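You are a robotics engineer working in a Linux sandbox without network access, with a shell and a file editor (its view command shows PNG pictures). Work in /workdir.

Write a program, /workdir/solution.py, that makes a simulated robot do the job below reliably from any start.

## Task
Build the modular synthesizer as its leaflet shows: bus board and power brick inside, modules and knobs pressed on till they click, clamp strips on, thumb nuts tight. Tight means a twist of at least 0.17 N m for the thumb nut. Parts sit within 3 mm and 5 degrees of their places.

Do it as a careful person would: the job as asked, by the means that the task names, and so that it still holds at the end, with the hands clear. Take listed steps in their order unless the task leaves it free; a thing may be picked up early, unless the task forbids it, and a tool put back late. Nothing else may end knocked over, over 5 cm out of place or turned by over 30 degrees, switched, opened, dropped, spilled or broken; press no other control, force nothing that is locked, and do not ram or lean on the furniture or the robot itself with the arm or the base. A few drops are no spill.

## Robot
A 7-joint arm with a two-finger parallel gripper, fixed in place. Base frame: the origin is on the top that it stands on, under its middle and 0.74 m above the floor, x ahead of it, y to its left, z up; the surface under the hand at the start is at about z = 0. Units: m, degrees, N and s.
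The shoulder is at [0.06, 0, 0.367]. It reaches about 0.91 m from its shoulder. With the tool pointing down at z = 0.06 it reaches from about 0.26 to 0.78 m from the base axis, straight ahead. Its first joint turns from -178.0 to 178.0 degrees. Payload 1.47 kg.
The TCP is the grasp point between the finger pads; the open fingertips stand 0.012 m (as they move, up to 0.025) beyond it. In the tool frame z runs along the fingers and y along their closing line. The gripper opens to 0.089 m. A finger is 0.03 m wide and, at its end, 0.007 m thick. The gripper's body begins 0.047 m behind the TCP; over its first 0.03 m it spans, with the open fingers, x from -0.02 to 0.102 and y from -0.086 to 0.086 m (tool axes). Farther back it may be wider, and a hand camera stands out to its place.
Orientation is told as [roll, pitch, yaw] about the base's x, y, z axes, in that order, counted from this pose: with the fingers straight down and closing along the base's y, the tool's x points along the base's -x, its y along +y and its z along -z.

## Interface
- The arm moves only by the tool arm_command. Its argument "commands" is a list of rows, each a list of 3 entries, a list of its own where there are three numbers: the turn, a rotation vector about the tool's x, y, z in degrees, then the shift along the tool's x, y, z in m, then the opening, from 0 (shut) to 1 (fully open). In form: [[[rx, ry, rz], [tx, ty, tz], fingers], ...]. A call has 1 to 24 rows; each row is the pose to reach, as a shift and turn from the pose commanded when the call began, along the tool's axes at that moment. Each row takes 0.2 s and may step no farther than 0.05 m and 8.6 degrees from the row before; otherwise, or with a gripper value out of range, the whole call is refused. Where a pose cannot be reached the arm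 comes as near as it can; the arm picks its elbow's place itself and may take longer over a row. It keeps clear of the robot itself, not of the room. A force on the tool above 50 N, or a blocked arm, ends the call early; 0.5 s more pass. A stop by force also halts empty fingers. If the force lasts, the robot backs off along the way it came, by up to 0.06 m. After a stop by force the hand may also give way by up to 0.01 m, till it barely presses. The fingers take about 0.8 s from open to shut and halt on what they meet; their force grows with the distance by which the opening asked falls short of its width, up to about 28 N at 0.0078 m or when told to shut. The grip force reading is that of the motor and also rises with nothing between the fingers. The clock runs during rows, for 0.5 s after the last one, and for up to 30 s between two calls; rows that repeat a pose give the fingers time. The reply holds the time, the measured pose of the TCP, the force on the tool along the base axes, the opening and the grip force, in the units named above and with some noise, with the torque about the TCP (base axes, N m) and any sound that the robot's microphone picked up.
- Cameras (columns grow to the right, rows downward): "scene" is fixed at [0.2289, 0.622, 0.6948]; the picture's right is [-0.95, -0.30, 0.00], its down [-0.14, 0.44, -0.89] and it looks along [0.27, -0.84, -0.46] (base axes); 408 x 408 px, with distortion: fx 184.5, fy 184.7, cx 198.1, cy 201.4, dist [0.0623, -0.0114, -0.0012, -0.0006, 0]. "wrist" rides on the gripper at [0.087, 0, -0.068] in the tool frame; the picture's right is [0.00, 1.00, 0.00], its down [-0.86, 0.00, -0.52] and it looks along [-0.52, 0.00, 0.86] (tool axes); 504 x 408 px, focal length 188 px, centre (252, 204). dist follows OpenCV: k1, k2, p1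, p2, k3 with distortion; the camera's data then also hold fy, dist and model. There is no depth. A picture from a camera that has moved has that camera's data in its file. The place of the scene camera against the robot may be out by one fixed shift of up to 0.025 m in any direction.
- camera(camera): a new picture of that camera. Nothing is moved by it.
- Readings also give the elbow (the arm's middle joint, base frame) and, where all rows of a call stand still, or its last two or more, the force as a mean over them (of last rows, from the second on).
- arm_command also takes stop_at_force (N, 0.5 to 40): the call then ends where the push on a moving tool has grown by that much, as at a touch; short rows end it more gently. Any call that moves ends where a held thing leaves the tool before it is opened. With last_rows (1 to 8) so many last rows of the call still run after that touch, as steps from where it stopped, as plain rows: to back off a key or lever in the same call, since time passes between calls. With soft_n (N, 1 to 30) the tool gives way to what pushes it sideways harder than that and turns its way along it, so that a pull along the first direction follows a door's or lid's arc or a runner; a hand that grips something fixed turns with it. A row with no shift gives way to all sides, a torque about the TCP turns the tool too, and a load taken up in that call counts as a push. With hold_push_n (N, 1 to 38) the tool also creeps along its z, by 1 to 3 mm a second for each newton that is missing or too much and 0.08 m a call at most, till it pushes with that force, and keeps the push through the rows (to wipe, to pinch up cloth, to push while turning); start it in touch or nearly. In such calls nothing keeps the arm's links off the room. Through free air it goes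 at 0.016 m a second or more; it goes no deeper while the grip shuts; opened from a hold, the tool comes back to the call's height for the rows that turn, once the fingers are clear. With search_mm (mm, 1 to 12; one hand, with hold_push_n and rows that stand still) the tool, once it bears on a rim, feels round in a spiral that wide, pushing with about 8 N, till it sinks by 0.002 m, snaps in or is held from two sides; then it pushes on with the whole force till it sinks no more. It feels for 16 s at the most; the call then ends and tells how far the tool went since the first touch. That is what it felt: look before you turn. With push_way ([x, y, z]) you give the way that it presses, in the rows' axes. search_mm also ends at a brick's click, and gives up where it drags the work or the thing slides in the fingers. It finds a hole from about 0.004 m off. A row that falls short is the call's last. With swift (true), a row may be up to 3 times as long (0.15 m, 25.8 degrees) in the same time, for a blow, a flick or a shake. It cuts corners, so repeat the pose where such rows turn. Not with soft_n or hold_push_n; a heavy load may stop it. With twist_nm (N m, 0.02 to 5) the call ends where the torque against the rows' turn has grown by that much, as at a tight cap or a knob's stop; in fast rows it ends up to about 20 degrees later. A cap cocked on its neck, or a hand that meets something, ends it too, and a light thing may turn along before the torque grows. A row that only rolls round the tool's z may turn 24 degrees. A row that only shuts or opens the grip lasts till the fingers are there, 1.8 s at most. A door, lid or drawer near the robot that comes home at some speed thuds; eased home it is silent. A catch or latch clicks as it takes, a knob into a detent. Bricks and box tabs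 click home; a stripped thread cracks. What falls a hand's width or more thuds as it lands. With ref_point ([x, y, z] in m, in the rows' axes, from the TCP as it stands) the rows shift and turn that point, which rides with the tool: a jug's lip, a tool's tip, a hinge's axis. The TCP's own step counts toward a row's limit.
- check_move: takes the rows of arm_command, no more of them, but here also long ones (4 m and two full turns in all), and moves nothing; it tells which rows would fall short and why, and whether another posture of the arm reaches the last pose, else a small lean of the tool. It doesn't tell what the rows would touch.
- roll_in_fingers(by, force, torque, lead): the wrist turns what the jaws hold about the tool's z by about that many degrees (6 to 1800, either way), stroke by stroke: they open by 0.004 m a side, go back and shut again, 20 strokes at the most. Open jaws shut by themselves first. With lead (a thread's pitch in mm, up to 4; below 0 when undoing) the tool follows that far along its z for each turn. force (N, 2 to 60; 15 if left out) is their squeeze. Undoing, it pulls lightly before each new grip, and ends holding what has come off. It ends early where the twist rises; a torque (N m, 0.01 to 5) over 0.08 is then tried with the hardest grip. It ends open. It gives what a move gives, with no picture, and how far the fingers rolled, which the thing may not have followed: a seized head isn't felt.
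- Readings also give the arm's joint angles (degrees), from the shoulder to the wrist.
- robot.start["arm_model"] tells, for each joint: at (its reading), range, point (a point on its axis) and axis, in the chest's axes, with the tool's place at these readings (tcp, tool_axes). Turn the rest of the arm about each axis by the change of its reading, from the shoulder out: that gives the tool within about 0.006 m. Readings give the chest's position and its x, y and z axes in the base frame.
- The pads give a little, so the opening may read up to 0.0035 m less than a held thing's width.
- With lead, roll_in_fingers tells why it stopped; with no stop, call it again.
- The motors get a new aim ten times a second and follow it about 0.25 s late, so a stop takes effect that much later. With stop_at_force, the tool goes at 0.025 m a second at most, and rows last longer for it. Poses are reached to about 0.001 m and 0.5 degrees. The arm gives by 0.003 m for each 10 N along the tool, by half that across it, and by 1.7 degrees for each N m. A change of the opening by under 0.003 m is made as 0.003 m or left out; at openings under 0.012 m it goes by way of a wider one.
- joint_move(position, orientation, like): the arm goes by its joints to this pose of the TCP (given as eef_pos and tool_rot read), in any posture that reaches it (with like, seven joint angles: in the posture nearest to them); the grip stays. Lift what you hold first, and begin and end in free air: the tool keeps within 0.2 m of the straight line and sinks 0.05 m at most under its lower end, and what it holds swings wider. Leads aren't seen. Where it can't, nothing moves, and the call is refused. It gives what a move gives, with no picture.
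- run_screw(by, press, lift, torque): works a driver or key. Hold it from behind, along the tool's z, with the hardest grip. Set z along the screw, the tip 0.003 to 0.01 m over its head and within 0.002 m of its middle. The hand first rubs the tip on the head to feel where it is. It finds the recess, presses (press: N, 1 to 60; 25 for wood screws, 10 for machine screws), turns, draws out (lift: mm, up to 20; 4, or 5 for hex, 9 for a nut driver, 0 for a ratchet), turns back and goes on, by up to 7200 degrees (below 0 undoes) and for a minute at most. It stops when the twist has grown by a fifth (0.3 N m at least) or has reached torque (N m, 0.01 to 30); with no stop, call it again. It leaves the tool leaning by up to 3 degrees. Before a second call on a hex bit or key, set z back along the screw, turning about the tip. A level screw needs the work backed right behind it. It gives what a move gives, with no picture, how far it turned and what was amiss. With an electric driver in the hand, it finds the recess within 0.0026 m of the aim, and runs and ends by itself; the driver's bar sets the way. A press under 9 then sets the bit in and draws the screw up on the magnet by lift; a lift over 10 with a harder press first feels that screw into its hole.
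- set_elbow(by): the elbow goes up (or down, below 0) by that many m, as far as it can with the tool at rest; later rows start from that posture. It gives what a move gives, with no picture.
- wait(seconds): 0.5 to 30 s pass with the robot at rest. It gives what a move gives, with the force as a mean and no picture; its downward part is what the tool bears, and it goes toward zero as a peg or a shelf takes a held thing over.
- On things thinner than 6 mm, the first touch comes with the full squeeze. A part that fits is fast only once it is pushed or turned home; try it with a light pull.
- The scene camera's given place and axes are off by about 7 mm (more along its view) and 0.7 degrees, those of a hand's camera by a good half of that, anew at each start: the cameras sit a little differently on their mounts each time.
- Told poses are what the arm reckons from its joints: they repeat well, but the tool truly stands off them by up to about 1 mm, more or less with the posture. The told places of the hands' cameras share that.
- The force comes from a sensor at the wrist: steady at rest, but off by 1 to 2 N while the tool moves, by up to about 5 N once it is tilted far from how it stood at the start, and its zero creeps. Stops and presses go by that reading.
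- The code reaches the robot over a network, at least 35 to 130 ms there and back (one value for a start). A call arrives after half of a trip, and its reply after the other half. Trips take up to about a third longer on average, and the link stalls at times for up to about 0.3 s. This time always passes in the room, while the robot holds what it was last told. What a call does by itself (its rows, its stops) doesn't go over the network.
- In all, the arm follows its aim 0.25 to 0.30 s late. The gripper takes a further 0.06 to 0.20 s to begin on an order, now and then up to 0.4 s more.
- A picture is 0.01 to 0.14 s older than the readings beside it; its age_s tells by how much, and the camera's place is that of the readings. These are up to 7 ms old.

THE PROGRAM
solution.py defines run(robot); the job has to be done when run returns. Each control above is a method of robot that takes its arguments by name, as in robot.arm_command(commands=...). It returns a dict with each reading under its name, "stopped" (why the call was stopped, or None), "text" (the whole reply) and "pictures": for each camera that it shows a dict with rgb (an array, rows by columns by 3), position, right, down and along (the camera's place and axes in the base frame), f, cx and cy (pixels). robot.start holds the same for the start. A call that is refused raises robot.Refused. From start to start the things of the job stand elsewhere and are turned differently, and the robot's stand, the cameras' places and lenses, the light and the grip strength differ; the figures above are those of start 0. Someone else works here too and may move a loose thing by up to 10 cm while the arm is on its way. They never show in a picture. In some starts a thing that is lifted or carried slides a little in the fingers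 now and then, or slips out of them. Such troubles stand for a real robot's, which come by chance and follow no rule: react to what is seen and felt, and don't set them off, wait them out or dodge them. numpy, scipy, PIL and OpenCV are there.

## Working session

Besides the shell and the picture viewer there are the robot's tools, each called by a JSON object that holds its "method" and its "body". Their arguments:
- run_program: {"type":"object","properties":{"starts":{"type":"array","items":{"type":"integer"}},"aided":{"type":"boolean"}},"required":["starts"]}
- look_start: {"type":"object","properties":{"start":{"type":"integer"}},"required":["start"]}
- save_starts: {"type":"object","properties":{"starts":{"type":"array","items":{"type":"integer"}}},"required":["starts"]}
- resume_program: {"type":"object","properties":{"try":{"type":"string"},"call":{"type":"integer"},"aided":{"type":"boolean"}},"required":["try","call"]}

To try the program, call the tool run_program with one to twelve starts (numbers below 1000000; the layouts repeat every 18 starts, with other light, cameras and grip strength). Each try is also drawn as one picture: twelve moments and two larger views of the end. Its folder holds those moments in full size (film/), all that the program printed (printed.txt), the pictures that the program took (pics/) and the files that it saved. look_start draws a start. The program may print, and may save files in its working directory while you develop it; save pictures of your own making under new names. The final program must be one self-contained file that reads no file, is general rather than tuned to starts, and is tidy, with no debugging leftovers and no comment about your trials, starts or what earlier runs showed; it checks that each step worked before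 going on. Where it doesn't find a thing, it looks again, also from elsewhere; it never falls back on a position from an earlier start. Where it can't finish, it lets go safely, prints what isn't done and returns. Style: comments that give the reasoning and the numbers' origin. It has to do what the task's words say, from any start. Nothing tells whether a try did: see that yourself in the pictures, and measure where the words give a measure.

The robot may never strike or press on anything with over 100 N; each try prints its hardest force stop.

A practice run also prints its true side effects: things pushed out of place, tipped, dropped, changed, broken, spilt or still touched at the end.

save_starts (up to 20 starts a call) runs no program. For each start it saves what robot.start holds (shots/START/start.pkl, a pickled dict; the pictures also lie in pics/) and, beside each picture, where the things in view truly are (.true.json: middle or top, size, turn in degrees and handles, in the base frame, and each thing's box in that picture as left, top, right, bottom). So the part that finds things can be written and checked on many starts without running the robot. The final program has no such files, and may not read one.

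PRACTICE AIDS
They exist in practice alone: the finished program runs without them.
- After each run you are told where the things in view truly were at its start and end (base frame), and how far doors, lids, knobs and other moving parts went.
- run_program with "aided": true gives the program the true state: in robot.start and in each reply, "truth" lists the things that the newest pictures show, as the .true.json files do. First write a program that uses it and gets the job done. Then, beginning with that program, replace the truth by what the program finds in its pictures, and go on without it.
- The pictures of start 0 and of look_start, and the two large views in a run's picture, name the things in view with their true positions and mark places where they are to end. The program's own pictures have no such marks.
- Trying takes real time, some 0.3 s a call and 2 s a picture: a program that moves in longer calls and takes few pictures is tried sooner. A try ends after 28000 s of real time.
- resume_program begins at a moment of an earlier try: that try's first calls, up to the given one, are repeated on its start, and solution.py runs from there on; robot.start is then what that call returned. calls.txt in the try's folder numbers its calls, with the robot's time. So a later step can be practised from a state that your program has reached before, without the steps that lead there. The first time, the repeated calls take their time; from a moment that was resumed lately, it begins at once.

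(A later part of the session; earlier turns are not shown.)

```bash
cd /workdir; cat dev/src/30_vision.py; cat dev/hooks.py; cat dev/sub.py; cat dev/tr.sh; cat dev/lg.sh
```

```text
# ----------------------------------------------------------------------------------------------
# Seeing: wire models of the things are matched to the edges in the hand camera's pictures
# ----------------------------------------------------------------------------------------------

# What changes on stepping over an edge into a thing, as weights on relative red, green and blue.
# Weights that sum to zero see a hue and are blind to shadows.
ANY = (0, 0, 0)
BRIGHTER = (0.58, 0.58, 0.58)
DARKER = (-0.58, -0.58, -0.58)
GREENER = (-2.0, 2.4, -0.4)
GOLDEN = (1.05, 0.75, -1.8)
GOLD_ON_BLACK = (1.2, 0.4, -0.4)
BLACK_ON_GREEN = (0.3, -1.4, 0.0)

SEEN = 0.45     # least support of a thing that is there: about half of its edges are plain to see
LIKELY, SURE = 0.6, 0.7      # supports that chance likenesses seldom and hardly ever reach

# Middle and half width of the hue in degrees, then the least and most saturation.
COLOURS = {"red": (0, 16, 0.22, 1), "yellow": (43, 21, 0.42, 1), "blue": (221, 18, 0.33, 1),
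           "green": (135, 38, 0.27, 1), "brass": (42, 20, 0.42, 1), "grey": (0, 180, 0, 0.3),
           "black": (0, 180, 0, 0.45)}


def has_colour(rgb, name):
    hue, width, least, most = COLOURS[name]
    hsv = cv2.cvtColor(rgb.reshape(-1, 1, 3), cv2.COLOR_RGB2HSV).reshape(rgb.shape)
    return (np.abs(wrap(hsv[..., 0] - hue)) <= width) & (hsv[..., 1] >= least) & (hsv[..., 1] <= most)


class Shape:
    """Wire model of a thing, with its origin under its middle.

    Every edge sample is a row of seven vectors: its place, the edge's direction, the way into
    the thing, the colour key, the normals of the two faces that meet there, and a last one whose
    first entry says that the edge shows only where it is part of the outline."""

    def __init__(self, name, top, symmetry):
        self.name = name
        self.top = top              # height of the face that is searched for
        self.symmetry = symmetry    # the turn after which it looks the same; 0 if round
        self.samples = np.zeros((0, 7, 3))
        self.marks = np.zeros((0, 2, 3))        # places of print, and the step from each to plain ground
        self.blocks, self.solids = [], []       # both are in the hand's way, but only blocks hide edges
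        self.barrels, self.paints = [], []
        self.holds = []
        self.levels = (2.0,)        # heights at which it may be lying: table and tray floor are 0 and 4
        self.tilts = []             # for a tumbled part: the turns in which it is searched for
        self.guesses = []           # turns about its middle by which a first sighting may be wrong
        self.part = self            # the upright shape of the same part
        self.lies = [self]          # the shapes of all the ways in which the part may come to lie
        self.righting = None        # for a fallen part: the turn that brings it to the lie before
        self.proof = SEEN           # the support that it takes to believe in it

    @property
    def bulk(self):
        return np.array(self.blocks + self.solids)

    @property
    def height(self):
        return self.bulk[:, 1, 2].max()

    @property
    def radius(self):
        return np.abs(self.bulk[:, :, :2]).max()

    def spins(self):
        """The turns about its axis that leave it looking the same."""
        return [turn(z=angle) for angle in range(0, 360, self.symmetry or 15)]

    def joined(self, parts):
        """This shape with others set on it, each at a place and not turned."""
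        whole = Shape(self.name, self.top, self.symmetry)
        whole.levels = self.levels
        for part, place in [(self, np.zeros(3))] + parts:
            whole.samples = np.concatenate([whole.samples, part.samples + np.eye(7)[:, :1] * place])
            whole.marks = np.concatenate([whole.marks, part.marks + np.eye(2)[:, :1] * place])
            whole.blocks += [block + place for block in part.blocks]
            whole.solids += [solid + place for solid in part.solids]
        return whole

    def laid(self, how, top, symmetry):
        """A shape made of barrels, turned by `how` through right angles and put on the ground."""
        shape = Shape(self.name, top, symmetry)
        how = shift(*-apply(how, self.height / 2 * UP)) @ how
        how = shift(z=-lowest(how, self.bulk)) @ how
        shape.samples = np.concatenate([self.samples[:, :6] @ how[:3, :3].T, self.samples[:, 6:]], 1)
        shape.samples[:, 0] += how[:3, 3]
        shape.samples[:, 3] = self.samples[:, 3]
        shape.solids = [np.sort(apply(how, solid), 0) for solid in self.solids]
        shape.barrels = [(how, *barrel[1:]) for barrel in self.barrels]
        shape.paints = [(colour, apply(how, spots)) for colour, spots in self.paints]
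        return shape

    def may_lie_as(self, fallen, righting=None):
        """A fallen part shows little more than an outline, and so needs better proof."""
        fallen.part, fallen.levels, fallen.righting, fallen.proof = self, self.levels, righting, self.proof + 0.15
        self.lies.append(fallen)

    def _add(self, place, along, inward, key, face, other, outline=False):
        rows = np.broadcast_arrays(place, along, inward, key, face, other, (outline, 0, 0))
        self.samples = np.concatenate([self.samples, np.stack(rows, 1)])

    def edge(self, a, b, inward, key=ANY, face=UP, other=UP, outline=False, spacing=4.0):
        a, b = np.array(a, float), np.array(b, float)
        count = np.clip(round(norm(b - a) / spacing), 2, 18)    # or long edges would drown the details
        s = np.linspace(1.5, norm(b - a) - 1.5, count)[:, None]
        self._add(a + s * unit(b - a), unit(b - a), inward, key, face, other, outline)

    def rectangle(self, x, y, z, key=ANY, face=UP, **style):
        (x0, y0, _), (x1, y1, _) = box(x, y, 0)
        corners = np.array([(x0, y0, z), (x1, y0, z), (x1, y1, z), (x0, y1, z)])
        for a, b in zip(corners, np.roll(corners, -1, 0)):
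            inward = np.cross(UP, unit(b - a))
            self.edge(a, b, inward + 0.5 * (UP - face), key, face, -inward, **style)

    def cuboid(self, x, y, z, key, spacing=4.0):
        """A block that shows only by its outline."""
        (x0, y0, z0), (x1, y1, z1) = block = box(x, y, z)
        self.blocks.append(block)
        self.rectangle(x, y, z1, key, outline=True, spacing=spacing)
        self.rectangle(x, y, z0, key, -UP, outline=True, spacing=spacing)
        for px, sx in ((x0, -1), (x1, 1)):
            for py, sy in ((y0, -1), (y1, 1)):
                self.edge((px, py, z0), (px, py, z1), (-sx, -sy, 0), key, (sx, 0, 0), (0, sy, 0), True, spacing)

    def ring(self, x, y, z, radius, key=ANY, face=UP, rim=False, count=12):
        """A circle on a face, or a barrel's rim."""
        angle = np.arange(count) * 2 * np.pi / count
        out = np.stack([np.cos(angle), np.sin(angle), 0 * angle], 1)
        self._add((x, y, z) + radius * out, np.cross(UP, out), -out - rim * face, key, face, out if rim else face, rim)

    def barrel(self, radius, low, high, key):
        """An upright cylinder that shows only by its outline."""
        self.barrels.append((np.eye(4), radius, low, high, key))
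        self.solids.append(box(radius, radius, (low, high)))
        self.ring(0, 0, low, radius, key, -UP, True, round(2 * radius))
        self.ring(0, 0, high, radius, key, UP, True, round(2 * radius))

    def paint(self, colour, xs, ys, z):
        self.paints.append((colour, np.array([(x, y, z) for x in xs for y in ys], float)))

    def mark(self, xs, ys, z, step):
        self.marks = np.concatenate([self.marks, [((x, y, z), step) for x in xs for y in ys]])

    def bare(self, spots, eye):
        """The spots of paint that the eye can judge: not hidden, nor seen so flat that they mirror."""
        return spots[~blocked(eye, spots + 0.5 * UP, self.blocks) & (unit(eye - spots)[:, 2] > 0.45)]

    def seen_from(self, eye):
        """The edge samples that an eye at this place, in the thing's frame, can see."""
        rows = self.samples
        facing = (rows[:, 4:6] * (eye - rows[:, :1])).sum(2) > 0
        rows = rows[np.where(rows[:, 6, 0] > 0, facing[:, 0] != facing[:, 1], facing.any(1))]
        rows = rows[~blocked(eye, rows[:, 0], [b + [[0.4], [-0.4]] for b in self.blocks]), :4]
        for frame, radius, low, high, key in self.barrels:
            x, y, z = apply(inv(frame), eye)
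            if np.hypot(x, y) > 0.3 * abs(z) + radius:      # else its sides are a mere pixel or two long
                for angle in np.arctan2(y, x) + np.array([-1, 1]) * np.arccos(radius / np.hypot(x, y)):
                    out, axis = frame[:3, :3] @ (np.cos(angle), np.sin(angle), 0), frame[:3, 2]
                    rows = np.concatenate([rows, [[frame[:3, 3] + radius * out + s * axis, axis, -out, key]
                                                  for s in np.arange(low + 2, high - 1, 3)]])
        for frame, radius, low, high, _ in self.barrels[:-1]:       # each may hide the ones after it
            rays = apply(inv(frame), rows[:, 0] + np.arange(1, 16)[:, None, None] * unit(eye - rows[:, 0]))
            inside = (norm(rays[..., :2]) < radius - 0.4) & (np.abs(rays[..., 2] * 2 - low - high) < high - low - 0.8)
            rows = rows[~inside.any(0)]
        return rows


class Camera:
    """How the hand camera truly sits against its told pose; found by calibration."""

    def __init__(self):
        self.error = np.eye(4)


class View:
    """One picture of the hand camera, with the tool's pose and opening at that moment."""

    def __init__(self, picture, camera, tool, width):
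        self.image = np.asarray(picture["rgb"], np.float32)
        self.camera = camera
        axes = np.array([picture[name] for name in ("right", "down", "along")]).T
        self.told = pose(Rotation.from_matrix(axes).as_matrix(), np.array(picture["position"]) / MM)
        self.focal = picture["f"]
        self.centre = np.array([picture["cx"], picture["cy"]]) - 0.5    # pixel 0 spans 0 to 1
        self.cover = [(tool, gripper_blocks(width)[:-1])]     # poses and blocks that hide part of the view

    @property
    def pose(self):
        return self.told @ self.camera.error

    def behind(self, cover):
        """The same view with more of it hidden."""
        view = copy(self)
        view.cover = self.cover + cover
        return view

    def project(self, points, T=np.eye(4)):
        q = apply(inv(self.pose) @ T, points)
        return self.centre + self.focal * q[..., :2] / np.maximum(q[..., 2:], 1.0)

    def sample(self, pixels):
        grid = pixels.reshape(len(pixels), -1, 2).astype(np.float32)
        colours = cv2.remap(self.image, grid, None, cv2.INTER_CUBIC, borderMode=cv2.BORDER_REPLICATE)
        return np.clip(colours, 0, 255).reshape(pixels.shape[:-1] + (3,))

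    def shows(self, points, T=np.eye(4)):
        """Which points are inside the picture and not behind the gripper or other cover."""
        pixels = self.project(points, T)
        seen = ((pixels > 3) & (pixels < np.array(self.image.shape[1::-1]) - 4)).all(1)
        for frame, blocks in self.cover:
            eye = apply(inv(frame), self.pose[:3, 3])
            seen[seen] = ~blocked(eye, apply(inv(frame) @ T, points[seen]), blocks)
        return seen

    def edges(self, shape, T, reach):
        """Looks for each visible model edge within `reach` pixels along its normal. Gives the
        model points, their normals in the picture, the pixels found and how clear each edge is."""
        rows = shape.seen_from(apply(inv(T), self.pose[:3, 3]))
        rows = rows[self.shows(rows[:, 0], T)]
        if not len(rows):
            return np.zeros((0, 3)), np.zeros((0, 2)), np.zeros((0, 2)), np.zeros(0)
        points, keys = rows[:, 0], rows[:, 3]
        pixels = self.project(points, T)
        along = unit(self.project(points + rows[:, 1], T) - pixels)
        normal = along[:, ::-1] * (1, -1)
        normal *= np.sign(((self.project(points + rows[:, 2], T) - pixels) * normal).sum(1))[:, None]
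        s = np.arange(-np.ceil(2 * reach) - 3, np.ceil(2 * reach) + 4) / 2
        lines = pixels[:, None] + s[:, None] * normal[:, None]
        profile = sum(self.sample(lines + k * along[:, None]) for k in (-1.2, 0, 1.2)) / 3
        # Dividing by the local colour makes an edge in shadow count as much as one in the light;
        # the 15 grey levels keep the grain of black surfaces from counting.
        slope = (profile[:, 3:] - profile[:, :-3]) / (profile.mean(1, keepdims=True) + 15)
        s = (s[3:] + s[:-3]) / 2
        strength = np.where(keys.any(1)[:, None], (slope * keys[:, None]).sum(2), norm(slope))
        left, mid, right = strength[:, :-2], strength[:, 1:-1], strength[:, 2:]
        peak = np.where((mid >= left) & (mid > right), np.maximum(mid, 0), 0)
        best = (np.sqrt(peak) * np.exp(-(s[1:-1] / reach) ** 2)).argmax(1)
        pick = np.arange(len(best)), best
        bend = np.maximum(2 * mid[pick] - left[pick] - right[pick], 1e-6)
        offset = s[1:-1][best] + 0.25 * np.clip((right[pick] - left[pick]) / bend, -1, 1)
        clear = peak[pick] ** 2 / (peak[pick] ** 2 + 0.1 ** 2)
        return points, normal, pixels + offset[:, None] * normal, clear

    def support(self, shape, T):
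        """From 0 to 1: how well the picture bears out the shape at this pose."""
        points, normal, found, clear = self.edges(shape, T, 2.0)
        eye = apply(inv(T), self.pose[:3, 3])
        if len(points) < 12 or unit(eye)[2] < 0.4 and not (shape.barrels or shape.tilts):
            return 0.0      # a flat thing seen edge on is a mere line
        match = clear * np.exp(-(norm(found - self.project(points, T)) / 1.1) ** 4)
        # Edges of both main directions must match, or any straight rim would pass for a long thing.
        weights = (normal @ np.linalg.eigh(normal.T @ normal)[1]) ** 2 + 0.02
        score = np.sqrt(np.prod(match @ weights / weights.sum(0)))
        for colour, spots in shape.paints:
            spots = shape.bare(spots[self.shows(spots, T)], eye)
            if len(spots):
                score *= min(1.0, has_colour(self.sample(self.project(spots, T)), colour).mean() / 0.6)
        return score

    def ink(self, shape, T):
        """How much the shape's marks stand out from the ground beside them."""
        places, steps = shape.marks[:, 0], shape.marks[:, 1]
        eye = apply(inv(T), self.pose[:3, 3])
        seen = np.ones(len(places), bool)
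        for k in (-1, 0, 1):
            seen &= self.shows(places + k * steps, T) & ~blocked(eye, places + k * steps + 0.5 * UP, shape.bulk)
        if not seen.any():
            return 0.0
        before, on, after = (self.sample(self.project((places + k * steps)[seen], T)) for k in (-1, 0, 1))
        # The lesser of the two differences ignores the border of a shadow.
        return np.mean(np.minimum(norm(on - before), norm(on - after)) / (norm(on) + 25))

    def plan(self, T, half, step):
        """The plane z = 0 of the frame T as if seen square on, and which of it is in sight."""
< truncated lines 277-290 >
...stance. So these may be magnified by about that much in each view."""
    slack = np.r_[slack, (6, 6, 6, 0.7, 0.7, 0.7) if camera else (), [0.5 if shape.barrels else 0.001] * len(views)]
    probes = np.eye(6) * 0.01
    change = np.zeros(len(slack))
    for span in np.r_[np.geomspace(reach, 1.5, 4 + int(reach)), 1.5, 1.5]:
        matches = [(view, *view.edges(shape, T, span)) for view in views]
        rows, misses, weights = [], [], []
        for own, (view, points, normal, found, clear) in zip(np.eye(len(views)), matches):
            pixels, whole = view.project(points, T), view.project(shape.samples[:, 0], T)
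            zoom = ((pixels - whole.mean(0)) * normal).sum(1) / max(norm(whole.std(0)), 1)
            frames = [T @ pivot @ nudge(probe) @ inv(pivot) for probe in probes]
            if camera:
                frames += [view.pose @ nudge(-probe) @ inv(view.pose) @ T for probe in probes]
            moves = [((view.project(points, F) - pixels) * normal).sum(1) / 0.01 for F in frames]
            rows.append(np.c_[np.transpose(moves), np.outer(zoom, own)])
            misses.append(((found - pixels) * normal).sum(1))
            weights.append(clear)
        J, miss, clear = np.concatenate(rows), np.concatenate(misses), np.concatenate(weights)
        step = np.zeros(len(slack))
        for scale in span * np.array([0.8, 0.5, 0.35]):
            weight = clear / (1 + ((miss - J @ step) / scale) ** 2) / scale ** 2
            step = np.linalg.solve(J.T * weight @ J + np.diag(slack ** -2.0),
                                   J.T @ (weight * miss) - change / slack ** 2)
        change[:-len(views)] += step[:-len(views)]
        T = T @ pivot @ nudge(step[:6]) @ inv(pivot)
        if camera:
            camera.error = camera.error @ nudge(step[6:12])
    return T


def pattern(shape, T, eye, level):
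    """The edges of a thing at T as the eye sees them on this level, told in complex numbers: their
    places, their normals and their colour keys, and the spots of each paint. Of a thing that lies
    flat only the upper edges are taken, which look the same from anywhere."""
    eye = eye if shape.tilts else apply(T, 1e5 * UP + (1, 2, 0))

    def mapped(points):
        rays = apply(T, points) - eye
        return (eye + rays * (level - eye[2]) / rays[:, 2:] - T[:3, 3])[:, :2] @ (1, 1j)

    rows = shape.seen_from(apply(inv(T), eye))
    if not shape.tilts:
        rows = rows[(np.abs(rows[:, 0, 2] - shape.top) < (13 if shape.barrels else 2.5)) & (np.abs(rows[:, 1, 2]) < 0.8)]
    places = mapped(rows[:, 0])
    normals = 1j * (mapped(rows[:, 0] + rows[:, 1]) - places)
    normals *= np.sign(((mapped(rows[:, 0] + rows[:, 2]) - places) * normals.conj()).real)
    paints = [mapped(shape.bare(spots, apply(inv(T), eye))) for _, spots in shape.paints]
    return places, normals, rows[:, 3], paints


def sightings(view, shape, centre, radius, ground, count):
    """Poses near `centre` at which the shape might rest on the height `ground`, best first.

    The picture is mapped on the level of the shape's upper edges. There those edges are a rigid
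    pattern, so all places are tried at once by correlation, for one turn after the other."""
    level, size = ground + shape.top, norm(shape.samples[:, 0, :2]).max()
    step = max((view.pose[2, 3] - level) / view.focal, size / 60, radius / 160)
    border, middle = int((size + 40 * bool(shape.tilts)) / step) + 2, int(radius / step)
    image, seen, grid = view.plan(shift(centre[0], centre[1], level), [(border + middle) * step] * 2, step)
    smooth = cv2.GaussianBlur(image, (0, 0), 0.7)
    scale = seen[..., None] / (cv2.GaussianBlur(image, (0, 0), 2.5) + 15)
    slope = (cv2.Sobel(smooth, -1, 1, 0) + 1j * cv2.Sobel(smooth, -1, 0, 1)) * scale / 4
    # Gradients are complex numbers. Squared, they no longer tell which side is the brighter.
    # For each colour key there are 16 maps: how clear an edge is at each of 16 bearings.
    maps = {}
    for key in set(map(tuple, shape.samples[:, 3])):
        field = slope @ key if any(key) else (slope ** 2).sum(2)
        field = field / (np.abs(field) + (0.12 if any(key) else 0.12 ** 2))
        maps[key] = [cv2.GaussianBlur(np.maximum((field * bearing).real, 0).astype(np.float32), (0, 0), 0.8)
                     for bearing in np.exp(-2j * np.pi * np.arange(16) / 16)]
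    masks = [(has_colour(smooth, colour) & seen).astype(np.float32) for colour, _ in shape.paints]
    grid = grid[border:-border, border:-border]

    def mean_over(layers, places):
        corners = np.round([places.imag / step, places.real / step]).astype(int).clip(-border, border) + border
        total = np.zeros(grid.shape[:2], np.float32)
        for layer, row, column in zip(layers, *corners):
            total += layer[row:row + len(total), column:column + len(total)]
        return total / len(places)

    found = []
    for tilt in shape.tilts or [np.eye(4)]:
        rest = shift(centre[0], centre[1], ground - lowest(tilt, shape.bulk))
        best, best_yaw = np.zeros(grid.shape[:2]), np.zeros(grid.shape[:2])
        for yaw in np.arange(0, 180, np.degrees(2.2 * step / size)) if shape.symmetry else [0]:
            places, normals, keys, paints = pattern(shape, rest @ turn(z=yaw) @ tilt, view.pose[:3, 3], level)
            score = 1.0
            for mask, spots in zip(masks, paints):
                score = score * (np.minimum(1, mean_over([mask] * len(spots), spots) / 0.6) if len(spots) else 1)
            if np.max(score) > 0.5:
                bearings = np.round(np.angle(normals ** np.where(keys.any(1), 1, 2)) * 8 / np.pi).astype(int) % 16
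                score = score * mean_over([maps[tuple(key)][k] for key, k in zip(keys, bearings)], places)
                best_yaw[score > best] = yaw
                best = np.maximum(best, score)
        best[norm(grid) > radius] = 0
        for _ in range(count):
            at = np.unravel_index(best.argmax(), best.shape)
            if best[at] > 0.15:
                found.append((best[at], shift(*grid[at][:2]) @ rest @ turn(z=best_yaw[at]) @ tilt))
            offsets = np.abs((grid - grid[at]) @ turn(z=best_yaw[at])[:3, :2])
            best[(offsets < 0.5 * shape.bulk[:, 1, :2].max(0) + 10).all(2)] = 0
    return [T for _, T in sorted(found, key=lambda item: -item[0])[:count + len(shape.tilts)]]


def support(views, shape, T):
    return min(view.support(shape, T) for view in views)


def settle(views, shape, T, reach=4.0):
    """The pose near T that suits the views best, and its support. A thing is taken to lie flat
    unless a tilted pose does clearly better, as a small tilt is easily read into the grain."""
    yaw = 15 if shape.symmetry else 0.01
    middle = shift(z=shape.top)

    def best(starts, slack):
        return max((fit(views, shape, start, slack, reach, middle) for start in starts),
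                   key=lambda found: support(views, shape, found))

    guesses = [np.eye(4)] + shape.guesses + shape.tilts * (len(views) > 1)
    starts = [levelled(T @ middle) @ guess @ inv(middle) for guess in guesses]
    flat = best([start for start in starts if tilt_of(start) < 1], (10, 10, 5, 0.01, 0.01, yaw))
    T = best([T if tilt_of(T) > 1 else flat] + [start for start in starts if tilt_of(start) > 1], (10, 10, 10, 15, 15, yaw))
    gain = support(views, shape, T) - support(views, shape, flat)
    if gain < 0.05 or shape.barrels and (gain < 0.12 or tilt_of(T) < 15):
        T = flat
    if len(shape.marks):    # it looks alike both ways round but for its marks
        T = max((T, T @ turn(z=180)), key=lambda way: sum(view.ink(shape, way) for view in views))
    return T, support(views, shape, T)


def overlap(shape_a, A, shape_b, B):
    """Whether two things would fill the same space if they stood at the same height."""
    return clearance(grounded(A), shape_a.bulk, grounded(B), shape_b.bulk) < -1.5


def detect(view, shape, centre, radius, count, levels=None):
    """Where the view shows things of this shape round the centre: (pose, support), best first."""
    found = []
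    tries = [settle([view], shape, T) for level in levels or shape.levels
             for T in sightings(view, shape, centre, radius, level, count)]
    for T, score in sorted(tries, key=lambda item: -item[1]):
        whole = view.shows(shape.samples[:, 0], T).mean() > 0.75    # a few edges fit almost anywhere
        if score > shape.proof and whole and not any(overlap(shape, T, shape, other) for other, _ in found):
            found.append((T, score))
    return found


# ---- development hooks (not part of the final program)
import pickle as _pk, time as _tm, functools as _ft, traceback as _tb, builtins as _bi, os as _os
np.set_printoptions(precision=2, suppress=True, linewidth=200)
_LOG=open('log.txt','a',buffering=1); _T0=_tm.time(); _S=dict(n=0,t=0,calls=0,scene=None)
def log(*a): _bi.print(f"{_S['t']:6.1f}",*a,file=_LOG)
def print(*a): log('!!',*a); a[0].startswith('Once') or _bi.print(*a)
_STD=('time_s','eef_pos','tool_rot','ft_force','moment','width','finger_force','joint angles','elbow','joints allow','chest','mean force')
def _p(T): return f"[{T[0,3]:.1f} {T[1,3]:.1f} {T[2,3]:.1f} y{yaw_of(T):.1f}"+(f" T{min(tilt_of(T),180-tilt_of(T)):.1f}" if 0.3<tilt_of(T)<179.7 else '')+"]"
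def _c(T):
    sc=_S['scene']; return _p(inv(sc.case.pose)@T if sc and sc.case else T)
def _n(s): return s.name[:3]+('','/side/','/head/')[s.part.lies.index(s)]
_call=Arm.call
class _Cap(BaseException): pass
def _call2(self,control,**k):
    if _S['t']>2300: raise _Cap
    try: r=_call(self,control,**k)
    except Trouble as t: log('REFUSED',str(t)[:200]); raise
    _S['tr']=r.get('truth'); _S['tr']=_S['tr']['things'] if isinstance(_S['tr'],dict) else _S['tr']; _S['t']=r['time_s']; _S['calls']+=1
    ex=[l[:400 if control!='arm_command' else 160].replace('the force on the tool changed by as much as was asked','TOUCH').split('; the comm')[0] for l in r['text'].split('\n') if not l.startswith(_STD)]
    log(f"   #{_S['calls']} {control[:4]}{len(k.get('commands',''))}",*[f'{a[:6]}={v}' for a,v in k.items() if a in('hold_push_n','search_mm')],_c(self.tool),'F',r['ft_force'],'w',round(self.width,1),self.joints.round().astype(int),' | '.join(ex)); return r
Arm.call=_call2
_snap=Scene.snap
def _snap2(self):
    _S['scene']=self; arm=self.arm; cam=arm.robot.camera; got={}
    class R:
        def camera(s,**k): got['r']=cam(**k); return got['r']
    real=arm.robot; arm.robot=R()
    try: v=_snap(self)
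    finally: arm.robot=real
    _S['n']+=1; _S['calls']+=1; v.n=_S['n']; d=got['r']; p=dict(d['pictures']['wrist']); p['rgb']=cv2.imencode('.png',p['rgb'])[1]
    tag=_tb.extract_stack()[-2].name; tag=tag if tag!='look' else [f.name for f in _tb.extract_stack()[:-2] if f.name!='w'][-1]
    _pk.dump(dict(pic=p,tool=arm.tool,width=arm.width,tag=tag,truth=d.get('truth'),error=self.camera.error,case=self.case and self.case.pose,
        built=[SEATS.index(s) for s in self.built],loose=[(t.shape.name,t.pose) for t in self.loose],load=arm.load and (arm.load.shape.name,arm.load.pose)),open(f"v{v.n:03d}_{tag}.pkl",'wb'))
    tr=d.get('truth') or []; tr=tr['things'] if isinstance(tr,dict) else tr
    odd=[f"{t['name']} tilt {t['tilt']} "+_c(shift(*np.array(t['centre'])*1000)@turn(z=t['yaw'])) for t in tr if t.get('tilt',0)>8 and 'centre' in t and t['name'].split()[-1] in('module','nut','knob','strip','brick','board') and (self.built or t['tilt']>50)]
    log(f"   #{_S['calls']} v{v.n} {tag}",*odd); return v
Scene.snap=_snap2
def _hook(cls,name,after):
    f=getattr(cls,name)
    def w(self,*a,**k):
        pre=after(self,None,*a) if after.__name__=='both' else None
        r=f(self,*a,**k); after(self,(r,pre),*a); return r
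    setattr(cls,name,w)
_hook(Scene,'calibrate',lambda s,r,c: log('calibrated',s.camera.error[:3,3],turn_of(s.camera.error),_p(r[0])))
_hook(Scene,'survey',lambda s,r,*a: log('survey',*[f"{_n(t.shape)}{t.score:.2f}{_c(t.pose)}" for t in s.loose+list(s.trays.values())]))
_hook(Scene,'note',lambda s,r,v,shape,c,rad,*a: rad==160 and log('note',*[f"{_n(t.shape)}{t.score:.2f}{_c(t.pose)}" for t in s.loose if t.view and t.view.n==v.n]))
def both(s,r,t,v):
    if r is None: return t.pose,t.view
    log('confirm',_n(t.shape),r[0],getattr(r[1][1],'n',''),[round(float(x.support(t.shape,t.pose)),2) for x in (r[1][1],v) if x],_c(t.pose),'moved',np.round(gap(t.pose,r[1][0]),1))
_hook(Scene,'confirm',both)
def both(s,r,v):
    if r is None: return s.case.pose
    log('case',r[0],round(float(v.support(s.case.shape,s.case.pose)),2),_p(s.case.pose))
_hook(Scene,'track_case',both)
def _sits(s,r,seat,v,proud=0):
    P=s.seat_pose(seat,proud); T=fit([v],seat.shape,P,(3,3,.7,.5,.5,3 if seat.shape.symmetry else .01),3); log('sits' if seat not in s.built else 'review',seat.shape.name,r[0],round(float(v.support(seat.shape,T)),2),_p(inv(P)@T))
_hook(Scene,'sits',_sits)
def both(s,r,v):
    L=s.arm.load
    if r is None: return L.pose
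    D=L.pose@inv(r[1]); tip=np.array([0,0,20.]); log('load',L.shape.name,[round(float(v.support(L.shape,s.arm.tool@P)),2) for P in (r[1],L.pose)],apply(D,tip)-tip,turn_of(D))
_hook(Builder,'measure_load',both)
def both(s,r,goal,*a):
    if r: log('lowered',r[0],'off',s.tool[:3,3]-goal[:3,3])
_hook(Arm,'lower',both)
def both(s,r,t,origin,g):
    if r is None: log('take',_n(t.shape),'tool on part',_p(g.tool),'open',g.opening,'tool',_p(origin@g.tool))
_hook(Builder,'take',both)
def both(s,r,seat):
    log('=== done' if r else '=== install',seat.shape.name,np.round(seat.place),'real',round(_tm.time()-_T0),'cpu',round(_tm.process_time()))
_hook(Builder,'install',both)
_run=run
def run(robot):
    try: _run(robot)
    except _Cap: print('TIME CAP')
    except BaseException: log(_tb.format_exc()); raise
def sub(p,*pairs):
    p=p if '/' in p else __import__('glob').glob(f'/workdir/dev/src/{p}*')[0]
    s=open(p).read()
    for a,b in zip(pairs[::2],pairs[1::2]):
        assert s.count(a)==1,(p,a,s.count(a)); s=s.replace(a,b)
    open(p,'w').write(s)
def cut(p,a,b,new=''):
    p=__import__('glob').glob(f'/workdir/dev/src/{p}*')[0]; s=open(p).read(); i=s.index(a); j=s.index(b,i) if b else len(s); open(p,'w').write(s[:i]+new+s[j:])
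#!/bin/bash
# tr.sh run-prefix : trouble overview
for d in runs/$1*; do echo "## $d $(grep '=== done' $d/log.txt | tail -1 | cut -c1-70)"; grep -a '!!\|REFUSED\|left the tool\|Traceback\|Error\|heard: [^s]\|force above\|blocked\|out of reach' $d/log.txt | sed 's/ F \[.*\] stopped/ stopped/; s/ F \[.*\] heard/ heard/; s/ F \[.*\] out of/ out of/; s/Once more: //; s/  */ /g' | cut -c1-120 | awk '{k=$0; sub(/^ *[0-9.]+ /,"",k); if(k==p){n++} else {if(n)print "     x"n+1; print; n=0}; p=k} END{if(n)print "     x"n+1}' | head -${2:-14}; done
#!/bin/bash
# lg.sh run t0 t1 [width]
awk -v a=$2 -v b=$3 '$1+0>=a && $1+0<=b' runs/$1/log.txt | sed 's/  */ /g; s/\[ /[/g; s/out of reach, approached as far as the arm can/OOR/; s/thumb nut/nut/g' | cut -c1-${4:-200}
```

```bash
cd /workdir; sed -n 262,312p dev/src/45_scene.py; echo ------; sed -n 272,294p dev/src/30_vision.py; echo; dev/lg.sh 034_start130 0 2000 170 | grep -a 'confirm thu\|!!\|take thu' | head -50
```

```text
        for shape in lies:
            for T, score in detect(view, shape, centre, radius, 9 if part.barrels else 6 if part is STRIP else 3, levels):
                thing = Thing(shape, T, view, score)
                rivals = [other for other in self.loose if thing.excludes(other)]
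                thing.lies = [part] if any(rival.lies == [part] for rival in rivals) else lies
                likelier = all(thing.credit + 0.1 * (rival.shape.part is part and rival.view is not view) > rival.credit
                               for rival in rivals)
                if likelier and shape in thing.lies and self.is_possible(shape, T, view, 12):
                    self.loose = [other for other in self.loose if other not in rivals] + [thing]
        bar = self.bar(part)
        if bar > SURE:      # there are no spare parts, so the clearly weaker sightings are false
            self.loose = [thing for thing in self.loose if thing.shape.part is not part or thing.trust > bar - 0.1]

    def survey(self, parts, spots):
        """Looks over these spots till there is a sure sighting for every seat of these parts."""
        for x, y, distance in spots:
            wanted = [part for part in parts if self.bar(part) <= SURE]
            if not wanted:
                break
            centre = apply(self.bench, (x, y, 10))
            if self.arm.kin.polar(shift(*centre))[0] < 160:     # the robot itself stands there
                continue
            try:
                view = self.look(centre, distance, yaw_of(self.bench) + (90 if abs(x) > 280 else 0))
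            except Trouble:
                continue
            self.overviews.append(view)
            for shape in TRAYS:
                for T, score in detect(view, shape, centre, 110, 2)[:1]:
                    if score > max(LIKELY, self.trays[shape].score - 0.1 if shape in self.trays else 0):
                        self.trays[shape] = Thing(shape, grounded(T), view, score)
            for part in wanted:
                self.note(view, part, centre, 0.6 * distance, np.hypot(x, y) < 100)

    def rested(self, shape, T, view):
        """T brought down on the floor under it, if it is about there, and fitted to this view. The
        arm's errors of 1 mm make the height from two views doubtful by three times as much."""
        floor = self.floor_under(T[:3, 3])
        if tilt_of(T) > 1 or abs(T[2, 3] - floor) > (8 if shape.barrels and floor < 5 else 2.5):
            return T
        ray = view.pose[:3, 3] - apply(T, shape.top * UP)
        T = shift(*(floor - T[2, 3]) * ray / ray[2]) @ levelled(T)
        return fit([view], shape, T, (3, 3, 0.01, 0.01, 0.01, 2 if shape.symmetry else 0.01), 2)

    def confirm(self, thing, view):
        """Whether this view and the one before show the thing at one place, which then is its pose."""
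        if thing.view is None:
            return False
        # One picture tells the direction of a small thing far better than its distance.
        ray = thing.view.pose[:3, 3] - thing.centre
        view = view.behind([self.screen()])
------
        # The lesser of the two differences ignores the border of a shadow.
        return np.mean(np.minimum(norm(on - before), norm(on - after)) / (norm(on) + 25))

    def plan(self, T, half, step):
        """The plane z = 0 of the frame T as if seen square on, and which of it is in sight."""
        x, y = (np.arange(-round(h / step), round(h / step) + 1) * step for h in half)
        points = np.stack(np.broadcast_arrays(x[None], y[:, None], 0.0), 2)
        coarse = points[::3, ::3]
        seen = self.shows(coarse.reshape(-1, 3), T).reshape(coarse.shape[:2]).astype(np.float32)
        seen = cv2.resize(seen, points.shape[1::-1]) > 0.99
        return self.sample(self.project(points, T)), seen, points


def fit(views, shape, T, slack, reach=3.0, pivot=np.eye(4), camera=None):
    """Refines the pose T to match the edges in all views. `slack` holds how far it may be off along
    and about the axes of the pivot, a pose on the thing. With a camera, its error is fitted too.

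    Blur and shine make a thing look up to half a pixel larger or smaller, which for a nut or knob
    would mean 5 mm in distance. So these may be magnified by about that much in each view."""
    slack = np.r_[slack, (6, 6, 6, 0.7, 0.7, 0.7) if camera else (), [0.5 if shape.barrels else 0.001] * len(views)]
    probes = np.eye(6) * 0.01
    change = np.zeros(len(slack))
    for span in np.r_[np.geomspace(reach, 1.5, 4 + int(reach)), 1.5, 1.5]:

 451.3 confirm thu True 9 [0.59, 0.78] [307.7 27.2 3.0 y-88.1] moved [1.4 17.7]
 451.3 take thu tool on part [3.7 -0.0 32.4 y-0.0 T25.0] open 34 tool [198.8 -42.5 36.4 y-13.6 T25.0]
 458.2 confirm thu True 58 [0.7, 0.68] [307.1 27.8 3.0 y-103.1] moved [0.8 0. ]
 588.2 confirm thu True 9 [0.83, 0.73] [258.1 24.0 8.0 y-86.9 T25.8] moved [7.2 12.5]
 588.2 take thu tool on part [6.6 -0.0 32.3 y-0.0 T39.0] open 34 tool [190.7 -93.7 41.7 y-23.1 T18.4]
 593.0 confirm thu True 64 [0.71, 0.52] [255.7 23.1 5.8 y-122.0 T33.1] moved [3.4 9.8]
 637.1 !! Once more: the nut is not seen in its seat.
 641.8 confirm thu False [0.0] [123.9 -66.3 65.4 y-154.6 T0.6] moved [0. 0.]
 650.3 confirm thu False 70 [0.8, 0.36] [161.3 -65.9 5.6 y-89.9 T19.7] moved [0. 0.]
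 664.4 confirm thu True 71 [0.58, 0.56] [163.2 -64.1 0.3 y-89.4] moved [2. 0.]
 699.2 confirm thu False [0.64] [163.5 -100.1 0.2 y-89.4] moved [0. 0.]
 711.9 confirm thu True 73 [0.77, 0.83] [163.5 -98.3 0.2 y-89.4] moved [3.9 0. ]
 711.9 take thu tool on part [8.0 -0.0 28.4 y-0.0] open 30 tool [317.9 -193.7 28.4 y-90.0]
 723.1 confirm thu True 74 [0.58, 0.77] [164.7 -98.7 0.2 y-179.4] moved [1.3 0. ]
 747.0 confirm thu False [0.58] [219.8 -202.0 -0.4 y-89.9] moved [0. 0.]
 758.1 confirm thu True 73 [0.75, 0.81] [206.8 25.4 4.6 y-89.4] moved [3.2 0. ]
 758.1 take thu tool on part [2.6 -0.0 31.8 y-0.0 T18.0] open 34 tool [196.5 -139.2 35.8 y45.0 T18.0]
 765.1 confirm thu True 77 [0.77, 0.78] [206.7 25.2 4.6 y-44.4] moved [0.2 0. ]
 900.0 confirm thu True 9 [0.76, 0.66] [357.0 21.1 5.0 y-90.3] moved [2.9 0. ]
 900.0 take thu tool on part [3.7 -0.0 32.4 y-0.0 T25.0] open 34 tool [196.6 5.7 36.4 y-60.0 T25.0]
 907.3 confirm thu True 83 [0.66, 0.78] [357.1 22.0 5.0 y-150.3] moved [0.9 0. ]
1026.5 confirm thu True 76 [0.53, 0.91] [217.8 -205.6 0.9 y-88.9] moved [6.1 24.2]
1026.5 take thu tool on part [0.0 -0.0 28.4 y-0.0] open 34 tool [422.7 -131.2 28.4 y-13.9]
1033.5 confirm thu True 89 [0.78, 0.84] [218.3 -205.0 0.9 y-103.9] moved [0.8 0. ]
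1207.2 !! Once more: the knob is not where it was.
1484.2 !! The synthesizer is built.
```

```bash
cd /workdir; dev/tr.sh 034 8; cat dev/k2.py; cat /tmp/res.py 2>/dev/null | head -40
```

```text
## runs/034_start116 1037.4 === done knob [-81. -33.  52.] real 1566 cpu 112
 108.0 !! the power brick is not where it was.
 287.2 !! the white module is not where it was.
 303.7 #138 arm_17 [-63.2 232.6 143.7 y90.5 T38.7] heard: thud | stopped in row 17: the held thing left the tool
 305.2 !! the white module slipped out of the fingers.
 852.8 !! the thumb nut is not where it was.
1062.1 #416 arm_20 [200.8 -52.3 94.6 y166.4 T9.8] out of reach, approached as far as the arm can: row 2 (row 2: the arm 
1063.0 #417 arm_2 [200.6 -52.5 94.5 y166.4 T9.8] out of reach, approached as far as the arm can: row 1 (row 1: the arm w
1063.9 #418 arm_19 [200.7 -52.5 95.7 y166.4 T9.8] out of reach, approached as far as the arm can: row 1 (row 1: the arm 
## runs/034_start118 1248.0 === done knob [81. 33. 52.] real 1881 cpu 132
1254.4 !! The synthesizer is built.
## runs/034_start123 1191.7 === done knob [81. 33. 52.] real 1799 cpu 138
 316.5 !! the white module is not where it was.
1199.7 !! The synthesizer is built.
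## runs/034_start124 1242.7 === done knob [81. 33. 52.] real 1886 cpu 138
1249.0 !! The synthesizer is built.
## runs/034_start125 1312.1 === done knob [81. 33. 52.] real 1996 cpu 137
1320.4 !! The synthesizer is built.
## runs/034_start126 1222.8 === done knob [81. 33. 52.] real 1841 cpu 104
1229.1 !! The synthesizer is built.
## runs/034_start127 1181.8 === done knob [81. 33. 52.] real 1785 cpu 136
 440.3 !! the thumb nut is not where it was.
1187.8 !! The synthesizer is built.
## runs/034_start128 1286.7 === done knob [81. 33. 52.] real 1913 cpu 130
 139.7 #55 arm_13 [-290.1 -102.6 144.4 y-94.5 T10.8] stopped in row 4: the held thing left the tool
 141.1 !! the red module slipped out of the fingers.
 608.4 !! the fingers did not get hold of the thumb nut.
1295.5 !! The synthesizer is built.
## runs/034_start129 1256.0 === done knob [81. 33. 52.] real 1889 cpu 137
 107.6 !! the fingers did not get hold of the power brick.
1262.2 !! The synthesizer is built.
## runs/034_start130 1477.5 === done knob [81. 33. 52.] real 2015 cpu 191
 637.1 !! the thumb nut is not seen in its seat.
1207.2 !! the knob is not where it was.
1484.2 !! The synthesizer is built.
## runs/034_start131 1219.1 === done knob [81. 33. 52.] real 1787 cpu 107
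 105.1 #39 arm_18 [-188.0 -162.3 120.2 y-142.7 T2.5] heard: thud | stopped in row 6: the held thing left the tool
 106.6 !! the power brick slipped out of the fingers.
1227.5 !! The synthesizer is built.
## runs/034_start132 1241.2 === done knob [81. 33. 52.] real 1872 cpu 133
1249.5 !! The synthesizer is built.
exec(open('/workdir/dev/vt.py').read())
import re
d=pickle.load(open('/workdir/shots/0/start.pkl','rb')); kin=Kinematics(d); R=[]; N=0
for f in sorted(sum((glob.glob(f'/workdir/runs/{p}*/log.txt') for p in sys.argv[1:]),[])):
    prev=None
    for l in open(f,errors='ignore'):
        m=re.search(r'#\d+ (\S+) .* w (\S+) \[([^\]]*)\](.*)',l)
        if m:
            q=np.array(m.group(3).split(),float); N+=1
            if prev is not None and abs(q[2])>75 and abs(prev[2])<=75:
                T=kin.forward(np.radians(q))[0]; P=kin.forward(np.radians(prev))[0]; u=kin.posture(T)
                print(f[14:26],l.split()[0],m.group(1),'w',m.group(2),prev.astype(int).tolist(),'->',q.astype(int).tolist(),'plan',None if u is None else u.round().astype(int).tolist(),'r',round(kin.polar(T)[0]),'z',round(T[2,3]),'T',round(tilt_of(T@DOWN)),'gap',round(gap(T,P)[0]))
            prev=q
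print(N)
def run(robot):
    B=Builder(robot); arm=B.arm; arm.opening=0
    T=arm.tool; b=arm.kin.polar(T)[1]
    def chk(name,*G):
        rows=[]
        for g in G:
            s=inv(T)@g; rows.append([turn_of(s).tolist(),(s[:3,3]*MM).tolist(),0.0])
        r=robot.check_move(commands=rows); log(name,{k:v for k,v in r.items() if k not in('pictures','text')} if name=='up' else '',r['text'][:330].replace('\n',' | '))
    chk('up',shift(z=80)@T)
    for a in (0,45,-45,90,-90):
        for d in (30,70):
            chk(f'{a} {d}',shift(*(d*turn(z=b+a)[:2,0]),80)@T)
    for a in (-60,60): chk(f'roll{a}',shift(z=80)@T@turn(z=a))
    chk('level',shift(z=80)@levelled(T@DOWN)@DOWN)
    for out in (50,100):
        log(arm.through([shift(*(out*turn(z=b)[:2,0]),80)@T],stop_at_force=4))
```

```bash
cd /workdir; python3 dev/k2.py 027 033 034 2>&1 | cut -c1-220; cat dev/vt.py
```

```text
027_start102 530.4 arm_1 w 0.0 [-128, 12, 60, 159, -36, 18, -123] -> [-172, 14, 106, 160, -31, 28, -127] plan [-60, -5, 0, 161, -1, 24, -148] r 308 z 133 T 1 gap 38
027_start103 1233.4 arm_7 w 28.9 [58, -20, -68, 172, -31, 20, -40] -> [112, -16, -128, 170, -36, 4, -71] plan [11, 7, 1, 166, 65, 11, -142] r 249 z 67 T 11 gap 49
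027_start104 829.7 arm_2 w 31.9 [9, 13, -47, 158, 38, 16, 109] -> [29, -3, -78, 161, -8, 19, 142] plan [-47, -1, 0, 161, 1, 19, 136] r 316 z 118 T 1 gap 33
027_start105 388.6 arm_1 w 0.0 [-90, 17, 69, 148, -33, 30, -127] -> [-107, 13, 88, 148, -24, 34, -134] plan [-16, 0, 0, 149, 0, 31, -151] r 371 z 160 T 0 gap 30
027_start105 828.4 arm_1 w 32.0 [48, 13, -50, 149, 25, 25, 171] -> [89, 10, -93, 149, 19, 33, 175] plan None r 368 z 161 T 0 gap 46
027_start109 871.5 arm_1 w 31.9 [50, 13, -51, 148, 25, 26, 170] -> [88, 9, -92, 148, 17, 34, 176] plan None r 371 z 164 T 1 gap 45
027_start110 19.1 arm_12 w 88.8 [-62, 26, 42, 130, -32, 34, 23] -> [-95, 18, 76, 141, -29, 38, -48] plan [-17, 4, 0, 142, 0, 34, -69] r 404 z 168 T 0 gap 73
027_start110 25.2 arm_1 w 88.8 [-91, 37, 70, 138, -57, 43, -110] -> [-97, 35, 78, 139, -51, 46, -113] plan [-17, 7, 0, 143, 0, 31, -150] r 402 z 150 T 0 gap 28
027_start112 1024.3 arm_6 w 34.7 [-9, -42, -68, 165, -44, 62, 34] -> [40, -34, -108, 143, -36, 66, 25] plan [-65, 10, 0, 145, -3, 55, -3] r 258 z 119 T 30 gap 65
027_start112 1069.9 arm_6 w 32.3 [-23, -70, -45, 170, -44, 77, 36] -> [18, -34, -88, 149, -32, 71, 28] plan [-68, -2, 0, 151, 0, 62, -1] r 226 z 158 T 30 gap 78
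033_start113 1055.4 arm_7 w 30.0 [57, -21, -69, 173, -36, 20, -38] -> [110, -16, -129, 170, -47, 5, -63] plan [12, 6, 1, 167, 64, 10, -142] r 241 z 66 T 9 gap 49
033_start115 321.1 arm_1 w 0.0 [8, 12, -60, 159, 34, 18, 96] -> [56, 11, -109, 160, 24, 26, 104] plan [-58, -4, 0, 161, 0, 24, 121] r 312 z 132 T 0 gap 38
033_start117 1123.3 arm_15 w 30.0 [-39, -2, 48, 169, 6, 12, -4] -> [-130, -17, 148, 161, 10, 0, 54] plan [7, 14, -5, 156, -62, 7, 108] r 328 z 67 T 10 gap 63
033_start122 333.2 arm_1 w 0.0 [8, 12, -59, 159, 34, 18, 96] -> [56, 12, -109, 160, 26, 26, 102] plan [-59, -5, 0, 161, -1, 23, 121] r 314 z 135 T 0 gap 40
034_start116 361.1 arm_20 w 21.9 [-132, 36, 28, 126, -38, 27, -71] -> [-149, 15, 82, 151, -31, 30, -129] plan [-63, 1, 0, 152, 0, 26, -151] r 358 z 140 T 1 gap 302
034_start116 377.3 arm_1 w 0.0 [-142, 15, 74, 150, -30, 29, -132] -> [-164, 14, 98, 150, -26, 35, -135] plan [-63, -3, 0, 151, -1, 32, -153] r 359 z 163 T 1 gap 30
034_start116 852.8 arm_23 w 34.8 [-48, -3, -3, 173, -2, 10, 132] -> [22, -7, -92, 175, 25, 9, -20] plan [-61, 1, -1, 172, 53, 14, -39] r 215 z 73 T 11 gap 68
034_start116 1054.5 arm_17 w 30.0 [-68, -5, 29, 173, 13, 11, -9] -> [-174, -14, 139, 166, -5, 0, 76] plan [-46, 11, -3, 160, -65, 8, 121] r 296 z 69 T 10 gap 53
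034_start123 1192.5 arm_1 w 0.0 [-98, 14, 72, 151, -31, 28, 17] -> [-123, 14, 99, 151, -26, 34, 13] plan [-21, -3, 0, 152, -1, 31, -6] r 356 z 161 T 0 gap 33
034_start125 1313.0 arm_1 w 0.0 [-101, 15, 75, 152, -33, 28, 20] -> [-124, 17, 99, 151, -30, 35, 18] plan [-21, -4, 0, 152, 0, 31, -4] r 356 z 163 T 0 gap 37
034_start128 26.6 arm_12 w 88.8 [-62, 25, 43, 131, -32, 34, 23] -> [-97, 18, 78, 141, -29, 39, -48] plan [-18, 3, 0, 142, 0, 35, -69] r 402 z 171 T 0 gap 70
034_start128 36.5 arm_1 w 88.8 [-92, 38, 70, 139, -57, 43, -110] -> [-98, 35, 79, 140, -52, 46, -113] plan [-17, 6, 0, 144, -1, 30, -150] r 397 z 149 T 0 gap 33
034_start128 1258.4 arm_17 w 30.0 [-31, -6, 54, 172, 22, 13, -14] -> [-112, -16, 142, 165, 19, 0, 58] plan [13, 12, -3, 159, -67, 8, 122] r 298 z 67 T 10 gap 57
034_start128 1286.7 arm_1 w 0.0 [-78, 11, 54, 159, -33, 17, 23] -> [-126, 14, 103, 160, -31, 26, 21] plan [-16, -4, 0, 161, 1, 22, -2] r 313 z 132 T 1 gap 39
034_start130 598.1 arm_10 w 34.8 [-50, 0, 10, 173, 14, 26, -30] -> [112, -12, -159, 180, -5, -3, -15] plan [-24, 13, 3, 172, 81, 7, -75] r 161 z 39 T 9 gap 32
12920
import glob,pickle,time,json,sys
for _f in sorted(glob.glob('/workdir/dev/src/[0-9]*.py')): exec(compile(open(_f).read(),_f,'exec'))
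np.set_printoptions(precision=2, suppress=True, linewidth=200)
def loadv(f,cam):
    d=pickle.load(open(f,'rb')); p=dict(d['pic']); p['rgb']=cv2.imdecode(p['rgb'],1)
    v=View(p,cam,d['tool'],d['width']); v.tag=d['tag']; v.truth=d.get('truth'); v.file=f; v.extra=d; return v
def loadrun(run,cam=None):
    cam=cam or Camera(); return [loadv(f,cam) for f in sorted(glob.glob(run+'/v[0-9]*.pkl'))],cam
def truth(start):
    tr={}
    for t in json.load(open(f'/workdir/shots/{start%18}/pics/000_scene.true.json'))['things']:
        tr.setdefault(t['name'].split()[0],[]).append(shift(*np.array(t['centre'])*1000)@turn(z=t['yaw'])@shift(z=-t['size'][2]*500))
    return tr
def draw(v,items,sc=3,crop=None,gam=1.4):
    im=cv2.resize((255*(v.image/255)**(1/gam)).astype(np.uint8),None,fx=sc,fy=sc,interpolation=cv2.INTER_CUBIC)
    for shape,T in items:
        P,n,f,c=v.edges(shape,T,2.0); u=v.project(P,T)
        for a,b,k in zip(u,f,c):
            good=k>0.5 and norm(a-b)<1
            cv2.circle(im,tuple(np.round(((a+0.5)*sc-0.5)*8).astype(int)),8,(0,255,255) if good else (255,0,255),-1,cv2.LINE_AA,3)
    if crop:
        c=(v.project(np.array([0,0,items[0][0].top/2]),items[0][1])*sc).astype(int); im=cv2.getRectSubPix(im,crop,tuple(map(float,c)))
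    return im
def sheet(ims,cols,out='/workdir/v/a.png'):
    w=max(i.shape[1] for i in ims); h=max(i.shape[0] for i in ims); M=np.zeros((h*((len(ims)+cols-1)//cols),w*cols,3),np.uint8)
    for k,i in enumerate(ims): M[h*(k//cols):h*(k//cols)+i.shape[0],w*(k%cols):w*(k%cols)+i.shape[1]]=i
    cv2.imwrite(out,M[:,:,::-1])
def geofit(make,g,obs,names,prior=1.5,iters=4):
    """fit geometry numbers g[names] of make(g) on obs=[(views,T,slack,cam)], alternating with poses"""
    g=dict(g); g0=dict(g)
    for it in range(iters):
        S=make(g); A=[];B=[]; Sd=[make({**g,n:g[n]+0.002}) for n in names]; H=np.eye(len(names))/prior**2; r=-np.array([g[n]-g0[n] for n in names])/prior**2
        for k,(views,T,slack,cam) in enumerate(obs):
            T=fit(views,S,T,slack,2.5,camera=cam); obs[k]=(views,T,slack,cam); Js=[];ms=[];ws=[]
            for v in views:
                P,n,f,c=v.edges(S,T,2.0); u=v.project(P,T); m=((f-u)*n).sum(1); eye=apply(inv(T),v.pose[:3,3])
                cols=[]
                for D in Sd:
                    Q=D.seen_from(eye)[:,0]; d=norm(P[:,None]-Q[None]); Q=Q[d.argmin(1)]; Q=np.where(d.min(1)[:,None]<0.02,Q,P)
                    cols.append(((v.project(Q,T)-u)*n).sum(1)/0.002)
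                for p in np.eye(6)*.01: cols.append(((v.project(P,T@nudge(p))-u)*n).sum(1)/.01)
                Js.append(np.stack(cols,1)); ms.append(m); ws.append(c/(1+(m/0.5)**2)/0.25)
            J,m,w=map(np.concatenate,(Js,ms,ws)); N=len(names); F=J.T*w@J; b=J.T@(w*m); F[N:,N:]+=np.diag(np.array(slack,float)**-2)
            K=F[:N,N:]@np.linalg.inv(F[N:,N:]); H+=F[:N,:N]-K@F[N:,:N]; r+=b[:N]-K@b[N:]
        st=np.linalg.solve(H,r)
        for n,s in zip(names,st): g[n]=round(float(g[n]+s),2)
    return g
def things(v):
    t=v.truth or []; return t['things'] if isinstance(t,dict) else t
def nm(s): return s.name[:3]+('','/side/','/head/')[s.part.lies.index(s)]
def pp(T): return f"[{T[0,3]:.1f} {T[1,3]:.1f} {T[2,3]:.1f} y{yaw_of(T):.0f} T{tilt_of(T):.0f}]"
def getv(run,n,cam=None):
    cam=cam or Camera(); v=loadv(glob.glob(f'/workdir/runs/{run}/v{n:03d}*')[0],cam); cam.error=v.extra['error']; return v
def scene_of(run,v):
    d=pickle.load(open('/workdir/shots/0/start.pkl','rb')); B=Builder(type('R',(),dict(start=d))); sc=B.scene; sc.camera=v.camera; sc.mount=inv(v.extra["tool"])@v.pose
    sc.bench=v.extra['case']; sc.case=Thing(CASE,sc.bench); sc.set_built([SEATS[k] for k in v.extra['built']])
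    for f in sorted(glob.glob(f'/workdir/runs/{run}/v0*survey.pkl'))[:3]:
        w=loadv(f,v.camera); sc.overviews.append(w)
        for x,y,_ in NEAR_BY:
            c=apply(w.extra['case'],(x,y,10))
            if norm(c[:2]-w.pose[:2,3])<220:
                for S in TRAYS:
                    for T,s in detect(w,S,c,110,1):
                        if s>SURE: sc.trays[S]=Thing(S,grounded(T),w,s)
    return B,sc
```

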